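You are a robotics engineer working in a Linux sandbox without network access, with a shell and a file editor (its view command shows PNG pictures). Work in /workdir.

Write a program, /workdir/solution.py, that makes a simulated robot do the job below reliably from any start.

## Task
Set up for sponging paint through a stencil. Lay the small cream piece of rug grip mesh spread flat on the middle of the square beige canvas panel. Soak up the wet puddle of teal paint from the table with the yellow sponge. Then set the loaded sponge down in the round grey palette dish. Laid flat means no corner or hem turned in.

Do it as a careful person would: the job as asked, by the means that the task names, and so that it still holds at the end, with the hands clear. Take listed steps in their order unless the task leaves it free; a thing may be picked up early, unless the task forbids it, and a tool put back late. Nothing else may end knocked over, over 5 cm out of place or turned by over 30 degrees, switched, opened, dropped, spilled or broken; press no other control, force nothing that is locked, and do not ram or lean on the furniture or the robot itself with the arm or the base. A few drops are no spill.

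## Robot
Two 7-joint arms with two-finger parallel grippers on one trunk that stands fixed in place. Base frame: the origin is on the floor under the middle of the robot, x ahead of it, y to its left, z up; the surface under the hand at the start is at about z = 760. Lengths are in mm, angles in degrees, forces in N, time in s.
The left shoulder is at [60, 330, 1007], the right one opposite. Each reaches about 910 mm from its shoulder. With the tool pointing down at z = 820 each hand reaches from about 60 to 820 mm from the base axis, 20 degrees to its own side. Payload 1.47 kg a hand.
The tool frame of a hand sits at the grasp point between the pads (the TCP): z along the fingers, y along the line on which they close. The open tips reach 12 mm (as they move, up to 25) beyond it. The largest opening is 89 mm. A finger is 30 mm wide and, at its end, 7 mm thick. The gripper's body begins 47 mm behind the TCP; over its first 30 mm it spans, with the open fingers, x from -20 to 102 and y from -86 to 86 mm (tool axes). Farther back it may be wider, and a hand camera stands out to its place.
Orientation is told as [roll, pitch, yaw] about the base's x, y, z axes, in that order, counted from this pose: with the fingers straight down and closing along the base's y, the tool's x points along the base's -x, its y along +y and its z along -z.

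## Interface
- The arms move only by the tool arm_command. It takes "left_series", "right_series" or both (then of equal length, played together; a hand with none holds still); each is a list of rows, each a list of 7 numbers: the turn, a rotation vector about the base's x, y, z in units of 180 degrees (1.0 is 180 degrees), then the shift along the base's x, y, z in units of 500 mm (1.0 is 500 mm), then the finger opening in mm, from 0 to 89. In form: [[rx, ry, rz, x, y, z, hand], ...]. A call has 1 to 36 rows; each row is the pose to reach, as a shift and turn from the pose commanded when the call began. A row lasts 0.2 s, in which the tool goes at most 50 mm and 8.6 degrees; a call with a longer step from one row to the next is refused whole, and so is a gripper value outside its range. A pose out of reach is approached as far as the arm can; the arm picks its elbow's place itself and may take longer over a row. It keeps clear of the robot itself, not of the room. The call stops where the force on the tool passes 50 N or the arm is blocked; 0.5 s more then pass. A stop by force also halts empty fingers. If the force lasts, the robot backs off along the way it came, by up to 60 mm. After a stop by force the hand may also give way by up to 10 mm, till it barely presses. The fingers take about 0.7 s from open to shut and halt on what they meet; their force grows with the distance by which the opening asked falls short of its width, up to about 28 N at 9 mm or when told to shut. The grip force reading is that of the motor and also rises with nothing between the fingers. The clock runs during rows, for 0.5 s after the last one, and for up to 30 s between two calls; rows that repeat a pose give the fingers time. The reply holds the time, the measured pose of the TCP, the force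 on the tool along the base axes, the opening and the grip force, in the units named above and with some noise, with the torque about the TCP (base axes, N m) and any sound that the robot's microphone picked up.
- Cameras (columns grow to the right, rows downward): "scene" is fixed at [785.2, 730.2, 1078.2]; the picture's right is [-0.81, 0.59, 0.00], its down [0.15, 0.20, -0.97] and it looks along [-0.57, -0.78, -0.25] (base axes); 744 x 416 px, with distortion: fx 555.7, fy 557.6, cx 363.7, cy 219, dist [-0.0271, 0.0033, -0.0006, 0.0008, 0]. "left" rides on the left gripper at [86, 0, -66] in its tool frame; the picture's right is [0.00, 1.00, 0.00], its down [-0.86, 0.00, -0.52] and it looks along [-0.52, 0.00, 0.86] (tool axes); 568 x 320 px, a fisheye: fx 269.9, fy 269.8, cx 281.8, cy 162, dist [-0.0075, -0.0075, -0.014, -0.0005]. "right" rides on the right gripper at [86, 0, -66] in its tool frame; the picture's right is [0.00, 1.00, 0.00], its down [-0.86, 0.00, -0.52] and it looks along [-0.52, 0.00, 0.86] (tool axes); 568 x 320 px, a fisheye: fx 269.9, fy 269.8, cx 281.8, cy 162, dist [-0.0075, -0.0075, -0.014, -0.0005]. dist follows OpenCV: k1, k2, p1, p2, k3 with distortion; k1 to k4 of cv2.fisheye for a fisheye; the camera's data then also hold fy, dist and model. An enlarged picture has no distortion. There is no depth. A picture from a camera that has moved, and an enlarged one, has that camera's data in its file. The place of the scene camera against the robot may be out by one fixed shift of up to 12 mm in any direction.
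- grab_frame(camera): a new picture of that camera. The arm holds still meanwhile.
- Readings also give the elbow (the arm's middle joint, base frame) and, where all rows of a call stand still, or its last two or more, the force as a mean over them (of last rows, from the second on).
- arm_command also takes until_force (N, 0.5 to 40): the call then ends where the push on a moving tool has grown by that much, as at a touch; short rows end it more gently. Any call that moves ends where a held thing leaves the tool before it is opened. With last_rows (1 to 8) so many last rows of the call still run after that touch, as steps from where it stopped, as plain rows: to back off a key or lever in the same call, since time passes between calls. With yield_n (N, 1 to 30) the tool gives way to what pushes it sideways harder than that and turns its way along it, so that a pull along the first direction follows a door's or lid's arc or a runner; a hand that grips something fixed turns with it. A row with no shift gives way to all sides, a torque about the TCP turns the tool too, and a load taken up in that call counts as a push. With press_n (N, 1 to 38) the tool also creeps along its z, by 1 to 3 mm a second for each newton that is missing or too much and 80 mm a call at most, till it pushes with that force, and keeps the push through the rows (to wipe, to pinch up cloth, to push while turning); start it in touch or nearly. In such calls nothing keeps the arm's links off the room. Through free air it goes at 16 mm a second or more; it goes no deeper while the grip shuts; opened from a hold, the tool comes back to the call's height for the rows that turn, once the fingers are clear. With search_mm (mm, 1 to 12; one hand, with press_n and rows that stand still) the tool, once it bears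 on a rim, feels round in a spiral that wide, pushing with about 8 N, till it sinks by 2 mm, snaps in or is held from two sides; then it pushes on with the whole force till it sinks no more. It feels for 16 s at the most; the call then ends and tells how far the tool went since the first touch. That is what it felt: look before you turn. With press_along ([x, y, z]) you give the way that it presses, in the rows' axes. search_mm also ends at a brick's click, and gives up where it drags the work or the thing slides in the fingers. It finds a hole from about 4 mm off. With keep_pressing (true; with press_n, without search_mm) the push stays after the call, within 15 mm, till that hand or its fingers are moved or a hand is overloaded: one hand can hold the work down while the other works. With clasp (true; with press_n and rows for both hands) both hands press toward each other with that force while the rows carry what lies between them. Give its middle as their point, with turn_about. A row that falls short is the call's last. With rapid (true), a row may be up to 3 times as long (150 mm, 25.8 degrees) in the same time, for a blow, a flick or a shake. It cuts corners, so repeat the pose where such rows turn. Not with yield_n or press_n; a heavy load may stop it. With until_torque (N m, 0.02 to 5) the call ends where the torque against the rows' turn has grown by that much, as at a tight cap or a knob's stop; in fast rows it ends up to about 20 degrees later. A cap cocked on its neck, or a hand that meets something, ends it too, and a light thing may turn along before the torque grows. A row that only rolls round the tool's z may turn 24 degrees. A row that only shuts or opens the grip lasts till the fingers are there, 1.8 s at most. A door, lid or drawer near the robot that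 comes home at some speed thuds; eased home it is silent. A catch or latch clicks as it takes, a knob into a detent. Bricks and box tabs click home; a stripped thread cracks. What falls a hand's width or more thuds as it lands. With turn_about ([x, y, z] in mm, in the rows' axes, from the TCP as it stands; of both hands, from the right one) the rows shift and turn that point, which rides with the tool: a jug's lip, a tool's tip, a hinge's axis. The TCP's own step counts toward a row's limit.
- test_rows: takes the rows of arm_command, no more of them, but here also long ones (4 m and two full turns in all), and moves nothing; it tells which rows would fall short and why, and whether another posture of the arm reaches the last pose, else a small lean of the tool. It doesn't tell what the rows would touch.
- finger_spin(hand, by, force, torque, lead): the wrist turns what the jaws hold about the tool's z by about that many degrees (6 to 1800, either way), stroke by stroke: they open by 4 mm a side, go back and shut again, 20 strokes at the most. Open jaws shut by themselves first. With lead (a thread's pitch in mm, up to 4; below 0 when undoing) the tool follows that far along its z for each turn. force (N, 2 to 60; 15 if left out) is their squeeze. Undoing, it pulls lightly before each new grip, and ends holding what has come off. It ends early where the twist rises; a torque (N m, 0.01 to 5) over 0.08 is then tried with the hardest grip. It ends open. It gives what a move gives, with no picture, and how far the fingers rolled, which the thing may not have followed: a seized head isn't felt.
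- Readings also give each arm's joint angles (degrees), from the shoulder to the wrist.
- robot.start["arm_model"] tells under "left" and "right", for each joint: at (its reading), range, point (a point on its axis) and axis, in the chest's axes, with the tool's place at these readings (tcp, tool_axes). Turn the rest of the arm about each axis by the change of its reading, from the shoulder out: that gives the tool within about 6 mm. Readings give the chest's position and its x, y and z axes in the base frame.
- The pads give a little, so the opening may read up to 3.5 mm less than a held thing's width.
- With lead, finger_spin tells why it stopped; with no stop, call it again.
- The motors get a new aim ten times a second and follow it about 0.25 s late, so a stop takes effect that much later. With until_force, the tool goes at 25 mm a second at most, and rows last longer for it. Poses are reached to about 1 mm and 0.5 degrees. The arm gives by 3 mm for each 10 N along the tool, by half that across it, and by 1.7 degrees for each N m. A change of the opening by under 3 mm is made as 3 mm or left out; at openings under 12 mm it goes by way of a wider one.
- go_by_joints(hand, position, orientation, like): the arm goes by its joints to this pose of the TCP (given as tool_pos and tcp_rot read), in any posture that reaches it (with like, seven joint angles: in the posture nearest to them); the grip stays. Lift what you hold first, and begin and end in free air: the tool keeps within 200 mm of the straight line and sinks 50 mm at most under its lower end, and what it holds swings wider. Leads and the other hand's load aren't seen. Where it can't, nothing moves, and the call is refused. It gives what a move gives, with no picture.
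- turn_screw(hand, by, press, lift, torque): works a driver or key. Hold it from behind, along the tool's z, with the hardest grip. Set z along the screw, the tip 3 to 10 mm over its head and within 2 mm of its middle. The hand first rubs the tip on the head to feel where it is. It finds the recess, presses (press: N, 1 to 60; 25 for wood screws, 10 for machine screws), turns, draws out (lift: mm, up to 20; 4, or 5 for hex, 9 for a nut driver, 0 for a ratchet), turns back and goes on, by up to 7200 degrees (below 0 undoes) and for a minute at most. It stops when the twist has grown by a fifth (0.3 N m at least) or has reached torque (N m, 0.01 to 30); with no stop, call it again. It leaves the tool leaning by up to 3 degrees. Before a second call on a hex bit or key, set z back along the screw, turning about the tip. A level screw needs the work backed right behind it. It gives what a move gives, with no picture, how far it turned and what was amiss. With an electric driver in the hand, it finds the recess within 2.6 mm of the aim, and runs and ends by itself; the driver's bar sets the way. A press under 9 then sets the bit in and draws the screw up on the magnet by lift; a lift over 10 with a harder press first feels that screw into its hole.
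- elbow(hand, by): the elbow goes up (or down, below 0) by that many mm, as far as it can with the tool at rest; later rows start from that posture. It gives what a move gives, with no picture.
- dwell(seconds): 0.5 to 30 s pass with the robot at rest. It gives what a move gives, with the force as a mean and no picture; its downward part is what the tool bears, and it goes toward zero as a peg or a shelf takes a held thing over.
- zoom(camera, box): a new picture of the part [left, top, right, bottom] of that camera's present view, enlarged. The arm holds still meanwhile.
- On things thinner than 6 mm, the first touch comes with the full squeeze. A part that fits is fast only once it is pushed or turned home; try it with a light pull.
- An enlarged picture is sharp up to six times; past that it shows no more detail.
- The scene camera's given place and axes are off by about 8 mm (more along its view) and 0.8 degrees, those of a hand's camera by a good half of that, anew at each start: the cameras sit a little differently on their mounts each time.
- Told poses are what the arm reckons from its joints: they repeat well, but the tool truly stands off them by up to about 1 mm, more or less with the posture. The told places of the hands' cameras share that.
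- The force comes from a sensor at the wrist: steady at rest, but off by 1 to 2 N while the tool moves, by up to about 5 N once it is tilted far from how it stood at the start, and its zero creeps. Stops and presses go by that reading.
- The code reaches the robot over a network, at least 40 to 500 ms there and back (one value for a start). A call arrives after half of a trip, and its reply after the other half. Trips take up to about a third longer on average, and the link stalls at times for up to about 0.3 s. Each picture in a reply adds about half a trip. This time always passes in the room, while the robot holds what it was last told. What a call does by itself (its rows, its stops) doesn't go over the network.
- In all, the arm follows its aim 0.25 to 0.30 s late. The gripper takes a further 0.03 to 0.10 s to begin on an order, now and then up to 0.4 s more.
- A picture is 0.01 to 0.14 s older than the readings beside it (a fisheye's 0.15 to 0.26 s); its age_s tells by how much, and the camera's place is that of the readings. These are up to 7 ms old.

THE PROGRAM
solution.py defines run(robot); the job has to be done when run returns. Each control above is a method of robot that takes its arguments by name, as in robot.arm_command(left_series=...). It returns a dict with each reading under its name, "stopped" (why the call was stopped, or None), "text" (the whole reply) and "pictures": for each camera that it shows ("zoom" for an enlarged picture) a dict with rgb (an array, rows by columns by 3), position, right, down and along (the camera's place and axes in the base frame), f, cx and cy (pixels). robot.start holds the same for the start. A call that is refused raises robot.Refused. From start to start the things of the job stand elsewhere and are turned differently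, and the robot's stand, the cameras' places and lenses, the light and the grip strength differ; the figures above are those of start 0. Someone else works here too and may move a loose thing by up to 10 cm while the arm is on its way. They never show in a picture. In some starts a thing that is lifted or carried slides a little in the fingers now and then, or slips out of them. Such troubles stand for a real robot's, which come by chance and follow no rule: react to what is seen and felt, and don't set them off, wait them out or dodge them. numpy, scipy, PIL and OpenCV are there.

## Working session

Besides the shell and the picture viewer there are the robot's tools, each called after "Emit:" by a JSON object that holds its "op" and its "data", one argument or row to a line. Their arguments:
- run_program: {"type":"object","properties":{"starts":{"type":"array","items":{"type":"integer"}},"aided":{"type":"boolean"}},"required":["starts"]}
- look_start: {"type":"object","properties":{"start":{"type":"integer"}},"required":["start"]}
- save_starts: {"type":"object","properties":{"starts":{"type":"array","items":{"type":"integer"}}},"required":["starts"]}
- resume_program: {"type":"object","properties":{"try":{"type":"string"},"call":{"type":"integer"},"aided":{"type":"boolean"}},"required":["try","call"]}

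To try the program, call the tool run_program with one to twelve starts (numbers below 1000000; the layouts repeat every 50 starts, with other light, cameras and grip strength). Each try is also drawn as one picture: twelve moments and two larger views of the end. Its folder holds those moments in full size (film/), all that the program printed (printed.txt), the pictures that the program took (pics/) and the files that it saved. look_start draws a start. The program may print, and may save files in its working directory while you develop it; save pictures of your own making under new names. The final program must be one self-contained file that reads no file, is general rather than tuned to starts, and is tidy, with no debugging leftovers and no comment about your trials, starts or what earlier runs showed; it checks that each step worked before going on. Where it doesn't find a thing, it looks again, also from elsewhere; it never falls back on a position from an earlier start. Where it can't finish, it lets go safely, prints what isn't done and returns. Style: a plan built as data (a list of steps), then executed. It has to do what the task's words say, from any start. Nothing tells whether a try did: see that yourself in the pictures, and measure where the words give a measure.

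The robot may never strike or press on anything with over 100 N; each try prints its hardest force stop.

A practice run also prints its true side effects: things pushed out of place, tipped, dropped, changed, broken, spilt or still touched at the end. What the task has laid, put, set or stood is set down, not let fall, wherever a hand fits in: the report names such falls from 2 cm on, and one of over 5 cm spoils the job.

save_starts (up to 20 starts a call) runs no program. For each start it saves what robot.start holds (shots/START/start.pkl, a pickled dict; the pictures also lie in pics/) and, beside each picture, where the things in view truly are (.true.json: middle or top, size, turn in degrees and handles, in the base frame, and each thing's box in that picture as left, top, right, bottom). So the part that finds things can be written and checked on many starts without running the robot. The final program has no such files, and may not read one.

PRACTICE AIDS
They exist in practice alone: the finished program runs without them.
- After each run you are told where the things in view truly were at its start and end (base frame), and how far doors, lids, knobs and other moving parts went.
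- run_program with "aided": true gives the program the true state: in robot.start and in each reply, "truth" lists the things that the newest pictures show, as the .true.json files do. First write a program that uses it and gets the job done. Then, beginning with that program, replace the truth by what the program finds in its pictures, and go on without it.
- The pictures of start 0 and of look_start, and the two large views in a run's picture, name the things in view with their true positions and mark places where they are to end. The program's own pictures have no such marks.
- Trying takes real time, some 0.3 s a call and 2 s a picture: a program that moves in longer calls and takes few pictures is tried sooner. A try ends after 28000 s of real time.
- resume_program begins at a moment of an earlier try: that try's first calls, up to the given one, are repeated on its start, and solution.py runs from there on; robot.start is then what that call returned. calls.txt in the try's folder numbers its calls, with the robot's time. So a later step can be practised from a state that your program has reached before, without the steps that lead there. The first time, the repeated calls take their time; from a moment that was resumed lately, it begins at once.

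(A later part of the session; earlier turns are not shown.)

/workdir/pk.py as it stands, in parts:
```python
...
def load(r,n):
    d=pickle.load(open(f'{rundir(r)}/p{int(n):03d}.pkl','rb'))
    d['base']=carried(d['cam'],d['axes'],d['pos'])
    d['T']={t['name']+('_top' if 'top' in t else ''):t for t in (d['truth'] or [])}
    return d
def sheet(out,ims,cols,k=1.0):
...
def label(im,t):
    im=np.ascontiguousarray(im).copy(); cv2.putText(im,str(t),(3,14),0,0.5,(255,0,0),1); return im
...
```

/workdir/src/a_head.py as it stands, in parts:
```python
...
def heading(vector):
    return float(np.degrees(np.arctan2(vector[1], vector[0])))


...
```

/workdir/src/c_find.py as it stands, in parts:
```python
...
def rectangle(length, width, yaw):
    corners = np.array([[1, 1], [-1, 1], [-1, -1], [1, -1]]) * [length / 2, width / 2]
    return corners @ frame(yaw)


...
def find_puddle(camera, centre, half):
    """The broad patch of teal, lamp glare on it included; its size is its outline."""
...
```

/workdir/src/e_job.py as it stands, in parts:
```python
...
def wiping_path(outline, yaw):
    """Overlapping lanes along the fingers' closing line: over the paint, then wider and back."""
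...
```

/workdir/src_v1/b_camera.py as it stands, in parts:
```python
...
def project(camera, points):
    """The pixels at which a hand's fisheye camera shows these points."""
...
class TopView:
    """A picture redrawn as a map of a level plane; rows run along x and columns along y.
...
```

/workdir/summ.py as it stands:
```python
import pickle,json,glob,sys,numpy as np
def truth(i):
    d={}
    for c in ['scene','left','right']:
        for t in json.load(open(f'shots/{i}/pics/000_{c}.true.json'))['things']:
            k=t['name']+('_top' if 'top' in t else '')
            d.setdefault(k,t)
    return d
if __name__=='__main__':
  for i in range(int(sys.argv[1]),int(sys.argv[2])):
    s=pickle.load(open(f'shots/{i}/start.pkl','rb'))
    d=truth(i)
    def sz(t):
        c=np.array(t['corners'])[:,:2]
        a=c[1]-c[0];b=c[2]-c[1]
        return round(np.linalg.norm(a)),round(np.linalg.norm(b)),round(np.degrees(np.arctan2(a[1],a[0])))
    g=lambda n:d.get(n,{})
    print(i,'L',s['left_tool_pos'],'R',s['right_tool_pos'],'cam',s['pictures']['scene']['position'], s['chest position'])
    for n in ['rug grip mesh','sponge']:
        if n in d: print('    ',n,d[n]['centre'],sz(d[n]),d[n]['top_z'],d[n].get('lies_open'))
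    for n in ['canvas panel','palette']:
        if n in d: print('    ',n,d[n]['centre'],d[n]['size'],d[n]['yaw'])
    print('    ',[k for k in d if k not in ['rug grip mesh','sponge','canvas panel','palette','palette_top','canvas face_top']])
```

```bash
cd /workdir && sed -n 28,125p runs/010_start0/printed.txt | cut -c1-150
```

```text
   HOLDS mesh True
done: pick up the mesh
   22.3 r n6  [500.1, -0.4, 836.5] [0.2, 0.0, -5.0] F[-0.3, 0.3, 0.3] gap 10.8 gf 0.0 
   24.9 r n10  [488.0, -240.4, 836.9] [-0.2, 0.3, -2.1] F[-0.5, -0.4, 0.1] gap 10.8 gf 0.6 
   26.7 r n6  [420.3, -358.8, 836.6] [-0.1, -0.1, 1.1] F[-0.1, 0.0, -0.1] gap 10.8 gf 0.3 
   27.5 r n1  [421.4, -359.5, 837.6] [-0.2, 0.0, 1.0] F[-0.1, -0.2, 0.4] gap 10.8 gf 0.2 
   PIC 6 right mesh [420.0, -359.0, 809.0] top 822.0 low [798.0, 798.0, 797.0, 796.0]
   HOLDS mesh True
   SPOT canvas ([423.0, -359.5], -1.0, '') err [-2.   0.5] top None
   28.8 r n3  [423.8, -360.2, 837.7] [0.2, -0.2, -1.2] F[-0.1, -0.1, 0.3] gap 10.8 gf 0.2 
   30.6 r n6  [423.2, -359.8, 807.1] [0.2, 0.0, -1.1] F[0.1, -0.3, 0.3] gap 10.8 gf 0.0 
   32.4 r n6  [423.1, -359.8, 807.1] [0.2, 0.0, -1.1] F[0.1, -0.2, 0.4] gap 36.0 gf 0.1 
   33.8 r n4  [423.7, -360.5, 855.1] [-0.3, 0.0, -1.2] F[-0.1, -0.3, 0.6] gap 36.0 gf 0.1 
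   34.6 r n1  [423.3, -359.9, 869.9] [0.1, -0.2, -1.1] F[-0.6, -0.2, 0.0] gap 36.0 gf 0.0 
   35.9 r n1  [423.1, -359.7, 909.6] [0.0, 0.2, -1.1] F[-0.3, -0.1, 0.3] gap 88.4 gf 0.1 
   PIC 7 right 
   SPOT canvas ([422.0, -359.5], -1.0, '') err [-3.   0.5] top None
   36.8 r n1  [423.7, -360.5, 909.6] [0.0, 0.2, -1.1] F[-0.6, -0.2, 0.2] gap 88.4 gf 0.1 
   PIC 8 right 
   SPOT mesh ([418.8, -359.7], 0.0, 0.7599999904632568) err [-2.2 -0.7] top 765.0
done: lay the mesh flat on the middle of the canvas
   39.8 r n5  [330.1, -429.5, 1060.2] [0.1, -0.1, -35.0] F[0.2, -0.1, 0.4] gap 88.4 gf 0.0 
   43.8 l n16  [304.0, -210.0, 910.0] [-0.1, 0.2, 16.9] F[0.0, 0.0, -0.5] gap 88.8 gf 0.1 
   PIC 9 left 
   SPOT sponge ([306.3, -209.3], 15.0, '') err [-0.7 -0.3] top 788.0
   44.9 l n2  [306.5, -209.9, 839.1] [0.3, -0.2, 15.1] F[0.0, -0.3, 0.7] gap 88.8 gf 0.1 
   PIC 10 left 
   SPOT sponge ([309.8, -209.3], 16.0, '') err [ 2.8 -0.3] top 788.0
   46.2 l n3  [309.8, -208.3, 838.6] [-0.2, -0.3, 15.8] F[-0.1, -0.1, -0.1] gap 58.0 gf 0.1 
   47.6 l n4  [309.6, -208.5, 796.9] [0.1, 0.0, 15.9] F[-0.2, 0.1, 0.0] gap 58.0 gf 0.0 
   49.6 l n4  [309.8, -208.6, 797.4] [0.0, 0.0, 15.9] F[0.2, -0.1, 2.3] gap 33.1 gf 4.1 
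   50.8 l n3  [309.2, -208.7, 831.0] [0.3, 0.2, 15.9] F[0.0, 0.1, -0.5] gap 32.8 gf 3.5 
   PIC 11 left sponge rel [ 2.1  0.2 26. ]
   HOLDS sponge True
done: pick up the sponge
   52.6 l n5  [409.2, -141.8, 831.8] [-0.3, 0.3, -8.4] F[-0.1, 0.1, -0.3] gap 32.8 gf 3.6 
   PIC 12 left sponge rel [ 3.  -0.5 25.8]
   HOLDS sponge True
   SPOT puddle ([400.1, -49.3], 0.0, '') 
   TEAL 4124
   54.1 l n4  [399.1, -50.8, 831.8] [0.0, -0.1, -8.5] F[0.0, -0.4, -0.2] gap 32.8 gf 4.2 
   55.3 l n3  [399.8, -51.1, 811.3] [0.1, 0.0, -8.4] F[-0.1, -0.2, -0.1] gap 32.8 gf 4.1 
   57.4 l n11 {'until_force': 1.5} [399.7, -51.5, 799.2] [0.1, 0.0, -8.4] F[0.0, 0.1, 0.8] gap 33.1 gf 4.7 stopped in row 8 (left hand): the force on 
   59.0 l n5  [399.7, -51.6, 799.4] [0.1, 0.0, -8.4] F[-0.1, 0.0, 0.7] gap 32.8 gf 4.5 
   60.6 l n5  [383.4, -81.2, 797.8] [0.2, -0.1, -8.4] F[0.5, 0.7, 2.1] gap 33.1 gf 4.7 
   63.2 l n10  [393.0, -15.4, 796.8] [-0.1, -0.1, -8.5] F[-0.5, -1.8, 2.8] gap 33.1 gf 4.3 
   64.6 l n4  [415.9, -18.0, 797.0] [0.0, 0.1, -8.4] F[-1.6, -0.2, 2.7] gap 33.1 gf 5.1 
   67.2 l n10  [406.8, -85.3, 797.6] [0.1, 0.0, -8.4] F[0.1, 1.1, 2.0] gap 33.1 gf 4.8 
   68.4 l n3  [412.0, -102.2, 797.3] [0.1, 0.0, -8.4] F[-0.5, 0.8, 2.4] gap 33.1 gf 4.4 
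   72.0 l n15  [426.6, -4.5, 796.8] [-0.7, 0.1, -8.4] F[-0.3, -1.8, 2.6] gap 33.1 gf 4.6 
   73.2 l n3  [407.7, 0.1, 798.0] [0.4, -0.1, -8.3] F[1.1, -0.4, 1.9] gap 33.1 gf 4.4 
   76.8 l n15  [392.2, -99.3, 796.5] [0.0, -0.2, -8.3] F[0.2, 1.5, 2.8] gap 33.1 gf 4.8 
   78.0 l n3  [373.6, -97.8, 797.1] [0.0, 0.1, -8.4] F[1.1, -0.2, 2.4] gap 33.1 gf 4.1 
   81.5 l n15  [387.6, 2.2, 797.3] [-0.1, 0.1, -8.4] F[0.1, -1.7, 2.4] gap 33.1 gf 4.4 
   83.7 l n8  [399.1, -49.8, 797.0] [0.1, 0.2, -8.4] F[-0.3, 1.3, 2.5] gap 33.1 gf 4.2 
   85.1 l n4  [400.0, -49.8, 831.5] [-0.1, -0.2, -8.4] F[0.0, -0.4, -0.2] gap 32.8 gf 4.1 
   86.5 l n4  [412.0, -141.8, 832.0] [0.1, 0.0, -7.9] F[0.1, -0.1, -0.1] gap 32.8 gf 4.0 
   PIC 13 left sponge rel [ 3.1  0.3 26. ]
   HOLDS sponge True
   TEAL 3
   88.8 l n8  [436.7, 36.2, 832.0] [-0.1, -0.1, -7.9] F[-0.1, 0.0, -0.3] gap 32.8 gf 4.1 
   PIC 14 left sponge rel [ 2.8  0.5 25. ]
   HOLDS sponge True
   TEAL 12
done: soak up the puddle
   92.0 l n12  [449.6, 326.8, 832.4] [0.1, 0.0, 29.1] F[0.0, 0.1, -0.2] gap 32.8 gf 3.7 
   92.8 l n1  [449.4, 325.6, 832.3] [-0.2, -0.2, 29.5] F[-0.1, -0.1, -0.3] gap 32.8 gf 3.8 
   PIC 15 left sponge rel [ 3.  -0.1 26.3]
   HOLDS sponge True
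   SPOT dish None 
   94.0 l n2  [449.1, 324.8, 869.1] [0.3, 0.1, 29.5] F[-0.1, -0.1, -0.4] gap 32.8 gf 4.2 
   95.3 l n4  [449.0, 326.1, 893.2] [-0.5, 25.1, 29.3] F[-0.2, 0.3, 0.2] gap 32.8 gf 3.9 
   PIC 16 left sponge rel [ 2.4 -0.6 25.7]
   HOLDS sponge True
   SPOT dish None 
   98.1 l n10  [375.1, 230.2, 1084.6] [0.3, 8.9, -0.1] F[0.0, 0.0, -0.1] gap 32.8 gf 3.6 
   PIC 17 left sponge rel [ 3.2 -0.3 25.4]
   HOLDS sponge True
   100.5 r n5  [374.4, -231.6, 1084.9] [-0.1, 9.0, -0.2] F[0.2, 0.1, 0.3] gap 88.4 gf 0.0 
   PIC 18 right 
   SPOT dish None 
   SPOT dish None 
   103.0 r n5  [330.7, -427.9, 1060.2] [0.2, 0.2, -35.2] F[0.1, -0.5, 0.3] gap 88.4 gf 0.0 
   105.2 l n8  [400.5, 418.7, 1060.2] [-0.1, 15.0, -0.4] F[-0.1, -0.4, 0.1] gap 32.8 gf 4.4 
   PIC 19 left sponge rel [ 2.9  0.3 25.8]
   HOLDS sponge True
   107.1 l n6  [329.4, 431.0, 1060.0] [0.2, 0.0, 35.6] F[-0.5, 0.0, 0.2] gap 32.8 gf 4.4 
   109.7 r n6  [400.2, -420.3, 1059.6] [-0.2, 14.9, 0.0] F[0.2, -0.1, 0.1] gap 88.4 gf 0.1 
   PIC 20 right 
   SPOT dish None 
   SPOT dish None 
   112.2 r n9  [470.8, -90.3, 1039.7] [0.0, 19.9, 0.1] F[0.4, -0.9, 0.2] gap 88.4 gf 0.1 
   PIC 21 right 
   115.5 r n9  [329.5, -428.8, 1060.8] [0.2, 0.0, -35.5] F[-0.2, -0.1, 0.4] gap 88.4 gf 0.1 
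   119.2 l n15  [470.5, 89.9, 1039.8] [-0.1, 19.9, 0.1] F[-0.3, -0.5, 0.1] gap 32.8 gf 4.5 
   PIC 22 left sponge rel [ 3.1  0.2 25.4]
   HOLDS sponge True
   SPOT dish ([448.0, 333.7], 0.0, '') err [-2.   5.7] top None
```

```bash
cd /workdir && python3 pk.py 3 10:11,12,13,14,15,16,17,19,22
```

```text
(no output)
```

View /workdir/v/t.png

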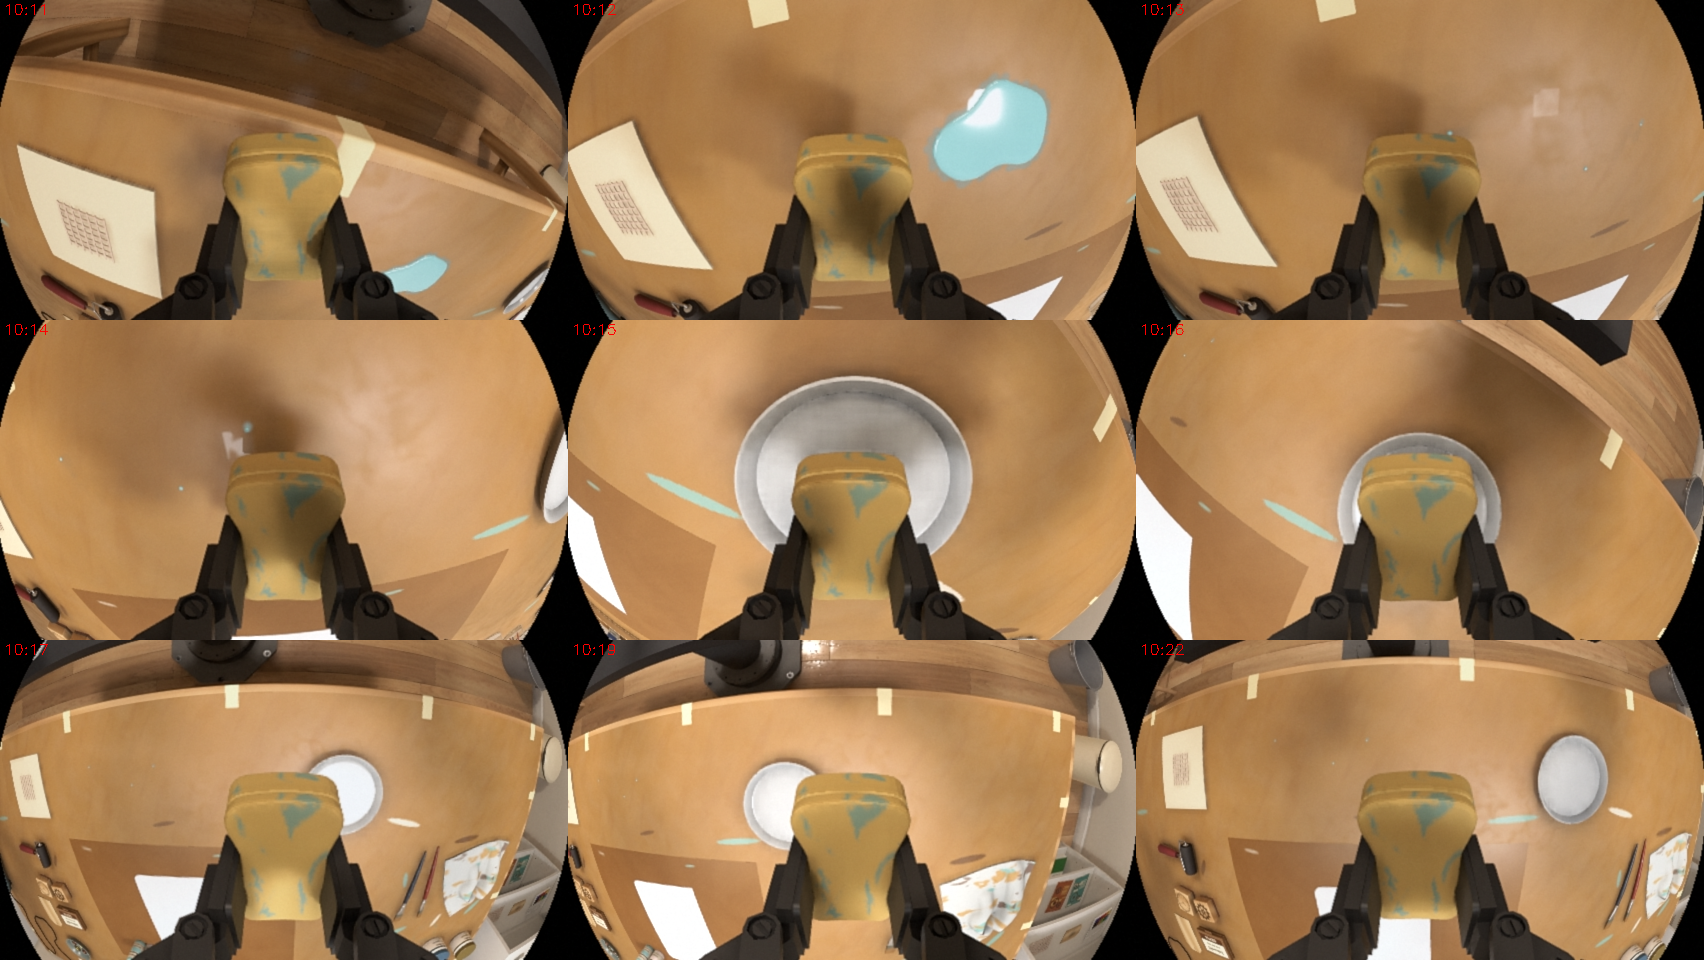

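```bash
cd /workdir && python3 - <<'E'
import pickle
s=pickle.load(open('shots/0/start.pkl','rb'))
for h in('left','right'):
    m=s['arm_model'][h]; print(h, m.keys() if hasattr(m,'keys') else type(m))
    for j in m['joints']: print('  ',j)
E
head -c 600 runs/010_start0/calls.txt; grep -n "cannot\|setback" runs/010_start0/printed.txt; grep -c . runs/010_start0/calls.txt; ls runs/010_start0 | grep -v pkl
```

```text
left dict_keys(['at', 'range', 'point', 'axis', 'slides', 'tcp', 'tool_axes'])
1 1.3 s arm_command
2 1.4 s grab_frame
3 3.4 s arm_command
4 3.6 s grab_frame
5 7.8 s arm_command
6 10.9 s arm_command
7 10.9 s grab_frame
8 12.7 s arm_command
9 12.7 s grab_frame
10 14.5 s arm_command
11 16.2 s arm_command
12 18.8 s arm_command
13 20.4 s arm_command
14 20.5 s grab_frame
15 22.3 s arm_command
16 24.9 s arm_command
17 26.7 s arm_command
18 27.5 s arm_command
19 27.6 s grab_frame
20 28.8 s arm_command
21 30.6 s arm_command
22 32.4 s arm_command
23 33.8 s arm_command
24 34.6 s arm_command
25 35.9 s arm_command
26 36.0 s grab_frame
27 36.8 s arm_command
28 36.9 s grab_frame
29 39.260:setback: set the sponge down in the dish: the dish does not stay in view
326:setback: set the sponge down in the dish: the right arm cannot reach [ 400. -420. 1060.]
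354:setback: set the sponge down in the dish: the right arm cannot reach [ 400. -420. 1060.]
382:setback: set the sponge down in the dish: the right arm cannot reach [ 400. -420. 1060.]
410:setback: set the sponge down in the dish: the right arm cannot reach [ 400. -420. 1060.]
442:setback: set the sponge down in the dish: the right arm cannot reach [ 400. -420. 1060.]
278
calls.txt
film
film.png
pics
printed.txt
solution.pyTraceback (most recent call last):
  File "<stdin>", line 5, in <module>
KeyError: 'joints'
```

```bash
cd /workdir && python3 - <<'E'
import pickle,numpy as np
np.set_printoptions(precision=3,suppress=True,linewidth=200)
s=pickle.load(open('shots/0/start.pkl','rb'))
for h in('left','right'):
    m=s['arm_model'][h]
    for k,v in m.items(): print(h,k,np.array(v).tolist())
print(s.keys())
E
sed -n 300,326p runs/010_start0/printed.txt | cut -c1-110
```

```text
left at [48.9, -12.58, -21.29, 119.16, -4.77, 72.64, -150.49]
left range [[-175.0, 175.0], [-116.0, 118.0], [-175.0, 175.0], [-3.0, 181.0], [-175.0, 175.0], [-95.0, 178.0], [-175.0, 175.0]]
left point [[60.0, 330.0, 0.0], [60.0, 330.0, 0.0], [18.1, 378.1, 286.0], [63.8, 354.6, 296.6], [371.6, 188.0, 268.1], [371.6, 188.0, 268.1], [437.7, 150.6, 171.1]]
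left axis [[0.0, 0.0, -1.0], [0.7535, 0.6574, 0.0], [0.1432, -0.1641, -0.976], [0.4691, 0.8796, -0.0791], [-0.8308, 0.4698, 0.2984], [0.4923, 0.8704, 0.0002], [0.0, -0.0002, 1.0]]
left slides [False, False, False, False, False, False, False]
left tcp [437.7, 150.6, 21.3]
left tool_axes [[-1.0, -0.0003, 0.0], [-0.0003, 1.0, 0.0002], [0.0, 0.0002, -1.0]]
right at [96.47, -48.17, -73.51, 110.43, -45.71, 88.01, -147.5]
right range [[-175.0, 175.0], [-116.0, 118.0], [-175.0, 175.0], [-3.0, 181.0], [-175.0, 175.0], [-95.0, 178.0], [-175.0, 175.0]]
right point [[60.0, -330.0, 0.0], [60.0, -330.0, 0.0], [84.6, -546.9, 195.4], [133.5, -531.4, 206.5], [453.7, -393.6, 248.8], [453.7, -393.6, 248.8], [517.9, -352.9, 151.8]]
right axis [[0.0, 0.0, 1.0], [-0.9936, -0.1127, 0.0], [0.084, -0.7404, 0.667], [-0.3541, 0.6034, 0.7145], [0.8435, 0.536, -0.0346], [-0.5363, 0.844, -0.0013], [0.0008, -0.001, -1.0]]
right slides [False, False, False, False, False, False, False]
right tcp [518.0, -353.0, 2.0]
right tool_axes [[-1.0, 0.0011, -0.0008], [0.0011, 1.0, -0.001], [0.0008, -0.001, -1.0]]
dict_keys(['stopped', 'text', 'time_s', 'left_tool_pos', 'left_tcp_rot', 'left_ft_force', 'left_ft_torque', 'left_finger_gap', 'left_grasp_force', 'left_joint angles', 'left_elbow', 'right_tool_pos', 'right_tcp_rot', 'right_ft_force', 'right_ft_torque', 'right_finger_gap', 'right_grasp_force', 'right_joint angles', 'right_elbow', 'chest position', 'chest axes', 'pictures', 'arm_model'])
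   SPOT dish ([446.0, 326.4], 0.0, '') err [-4.  -1.6] top None
   266.6 r n9  [329.8, -430.5, 1059.8] [0.4, 0.3, -35.0] F[0.2, -0.4, 0.7] gap 88.4 gf 0.1 
   269.6 l n12  [450.5, 324.3, 831.4] [0.1, 0.2, 29.3] F[-0.3, 0.1, -0.3] gap 32.8 gf 3.9 
   PIC 65 left sponge rel [ 1.9 -0.4 25.4]
   HOLDS sponge True
   SPOT dish None 
   270.7 l n2  [450.2, 323.7, 870.7] [-0.3, -0.1, 28.8] F[-0.2, 0.1, -0.3] gap 32.8 gf 3.9 
   272.2 l n4  [450.2, 323.5, 891.9] [0.4, 25.3, 29.4] F[-0.2, 0.5, 0.1] gap 32.8 gf 3.9 
   PIC 66 left sponge rel [ 2.3 -0.3 25.3]
   HOLDS sponge True
   SPOT dish None 
   274.9 l n10  [375.2, 231.0, 1085.6] [-0.2, 8.5, 0.1] F[-0.1, 0.2, -0.3] gap 32.8 gf 4.4 
   PIC 67 left sponge rel [ 2.5  0.1 25.2]
   HOLDS sponge True
   277.4 r n5  [374.7, -231.7, 1084.7] [-0.3, 8.7, -0.3] F[0.3, 0.1, 0.3] gap 88.4 gf 0.1 
   PIC 68 right 
   SPOT dish None 
   SPOT dish None 
   279.9 r n5  [331.1, -428.2, 1060.2] [0.3, 0.0, -35.1] F[0.1, 0.2, 0.3] gap 88.4 gf 0.1 
   282.1 l n8  [400.1, 420.5, 1059.3] [0.1, 15.1, -0.1] F[-0.1, 0.1, -0.2] gap 32.8 gf 3.7 
   PIC 69 left sponge rel [ 2.5  0.4 25.8]
   HOLDS sponge True
   284.1 l n6  [330.0, 429.2, 1060.2] [0.0, 0.1, 35.1] F[-0.3, 0.0, -0.5] gap 32.8 gf 4.2 
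   285.8 r n6  [349.8, -425.2, 1059.8] [0.0, 4.3, -25.8] F[0.2, -0.1, 0.2] gap 88.4 gf 0.1 
   286.6 r n4  [351.1, -424.8, 1060.0] [0.0, 4.3, -25.4] F[-0.3, 0.2, 0.5] gap 88.4 gf 0.0 
   287.4 r n4  [352.6, -423.4, 1060.2] [-0.4, 4.8, -24.9] F[0.2, 0.0, 0.6] gap 88.4 gf 0.1 
setback: set the sponge down in the dish: the right arm cannot reach [ 400. -420. 1060.]
```

```bash
cd /workdir && python3 - <<'E'
from summ import truth
import numpy as np,collections
A=collections.defaultdict(list)
for i in range(40):
    d=truth(i); m=np.array(d['rug grip mesh']['centre']); m[2]=760
    for k,t in d.items():
        if 'centre' in t: A[k].append([*(np.array(t['centre'])-m),*(t.get('size') or [0,0,0])])
for k,v in A.items():
    v=np.array(v); print(f'{k:28s}',len(v),v[:,:3].min(0),v[:,:3].max(0),v[0,3:])
E
```

```text
rug grip mesh                40 [0. 0. 1.] [0. 0. 1.] [0. 0. 0.]
sponge                       40 [-138. -459.   14.] [ 73. -85.  14.] [0. 0. 0.]
brayer roller                39 [ 155. -485.   15.] [ 155. -485.   15.] [0. 0. 0.]
canvas panel                 40 [ -20. -480.    2.] [ -20. -480.    2.] [150. 150.   4.]
brayer                       37 [ 150. -551.   11.] [ 150. -551.   11.] [137.  76.  22.]
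gear stamp                   35 [ 270. -475.   13.] [ 270. -475.   13.] [50. 50. 27.]
clock stamp                  23 [ 265. -550.   13.] [ 265. -550.   13.] [56. 56. 27.]
palette                      31 [-103.  120.    9.] [ 76. 390.   9.] [134. 131.  18.]
sepia ink pad lid            7 [ 379. -505.   16.] [ 379. -505.   16.] [0. 0. 0.]
sepia ink pad                6 [ 382. -505.    7.] [ 382. -505.    7.] [94. 76. 14.]
journal page                 12 [ 304. -102.    1.] [ 304. -102.    1.] [0. 0. 0.]
craft mat                    10 [ 308. -110.    0.] [ 308. -110.    0.] [0. 0. 0.]
plywood tag                  1 [ 400. -635.    1.] [ 400. -635.    1.] [ 70. 120.   3.]
teal paint flip lid          6 [ 427. -266.   95.] [ 427. -266.   95.] [0. 0. 0.]
bottle cap                   6 [ 428. -265.   86.] [ 428. -265.   86.] [26. 26. 18.]
white paint flip lid         3 [ 436. -233.   95.] [ 436. -233.   95.] [0. 0. 0.]
paint bottle                 1 [ 428. -265.   45.] [ 428. -265.   45.] [34. 34. 89.]
```

View /workdir/runs/010_start0/film.png

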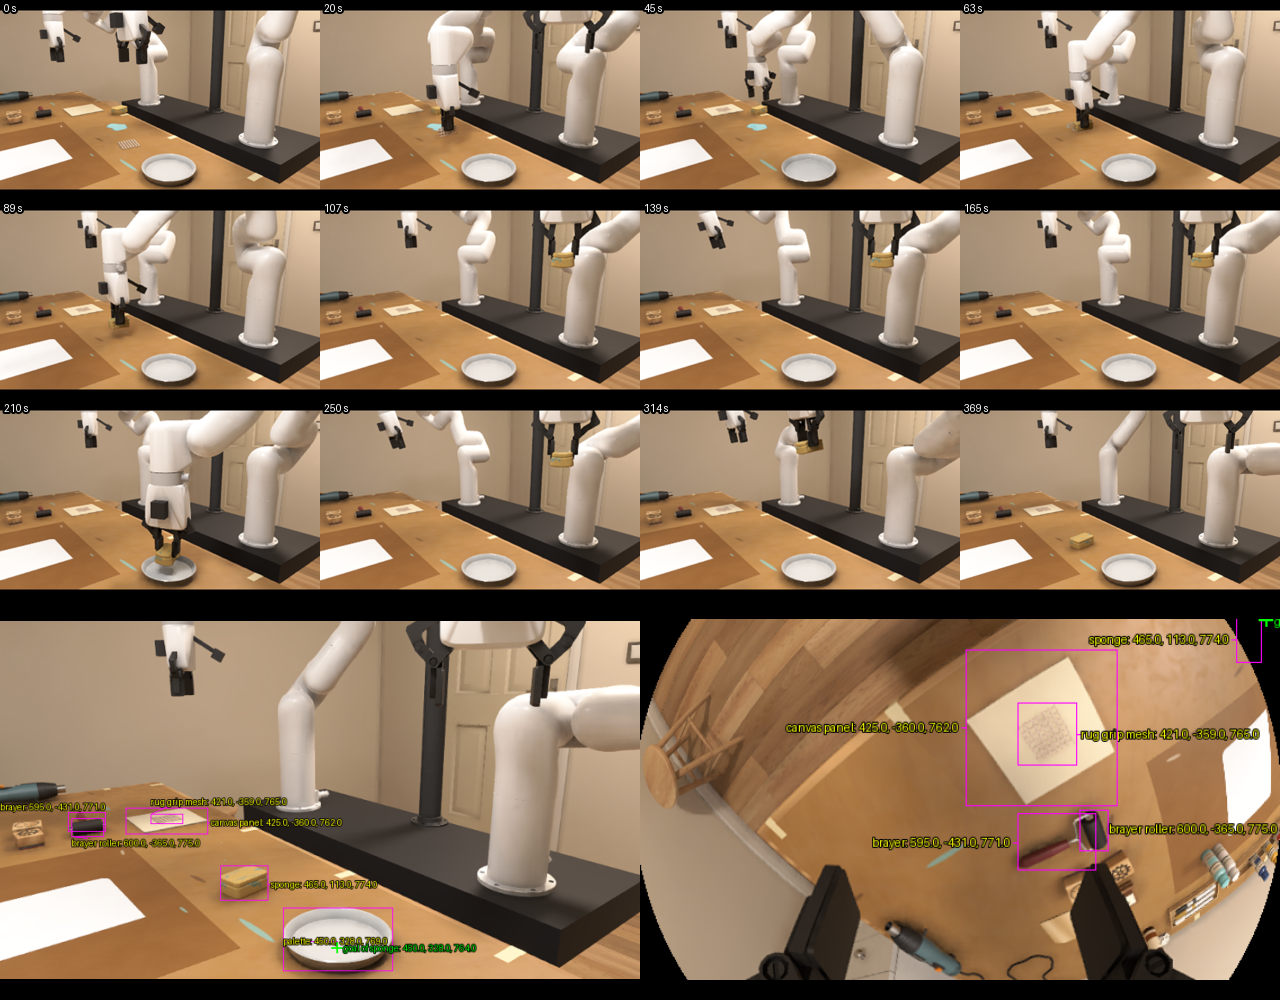

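```bash
cd /workdir && cat > q4.py <<'E'
exec(open('pk.py').read().split("if __name__")[0])
exec(open('src/e_job.py').read())
def top(c,xy,half=90,step=0.4):
    v=TopView(c,760,xy,half,step)
    px=project(c,np.dstack([v.xy,np.full(v.xy.shape[:2],760.)])).astype(np.float32)
    im=cv2.remap(c['rgb'],px,None,cv2.INTER_CUBIC); im[~v.seen]//=2
    return v,im
r=int(sys.argv[1]); ns=[int(a) for a in sys.argv[2:]]
d=load(r,ns[0]); p=find_puddle(d['base'],d['pos'][:2],200); yaw=heading(-d['axes'][:2,0])
path=wiping_path(p.size,yaw); ims=[]
for n in ns:
    v,im=top(load(r,n)['base'],p.xy)
    cell=lambda q:np.int32(((q-v.origin)/v.step)[:,::-1])
    sw=cv2.convexHull(cell(np.vstack([q+rectangle(60,41,yaw) for q in path])))
    cv2.polylines(im,[sw],True,(255,0,0),1); cv2.polylines(im,[cell(p.size)],True,(0,0,255),1)
    ims.append(label(im,n))
sheet('v/t.png',ims,4)
E
python3 q4.py 10 12 13 14
```

```text
(no output)
```

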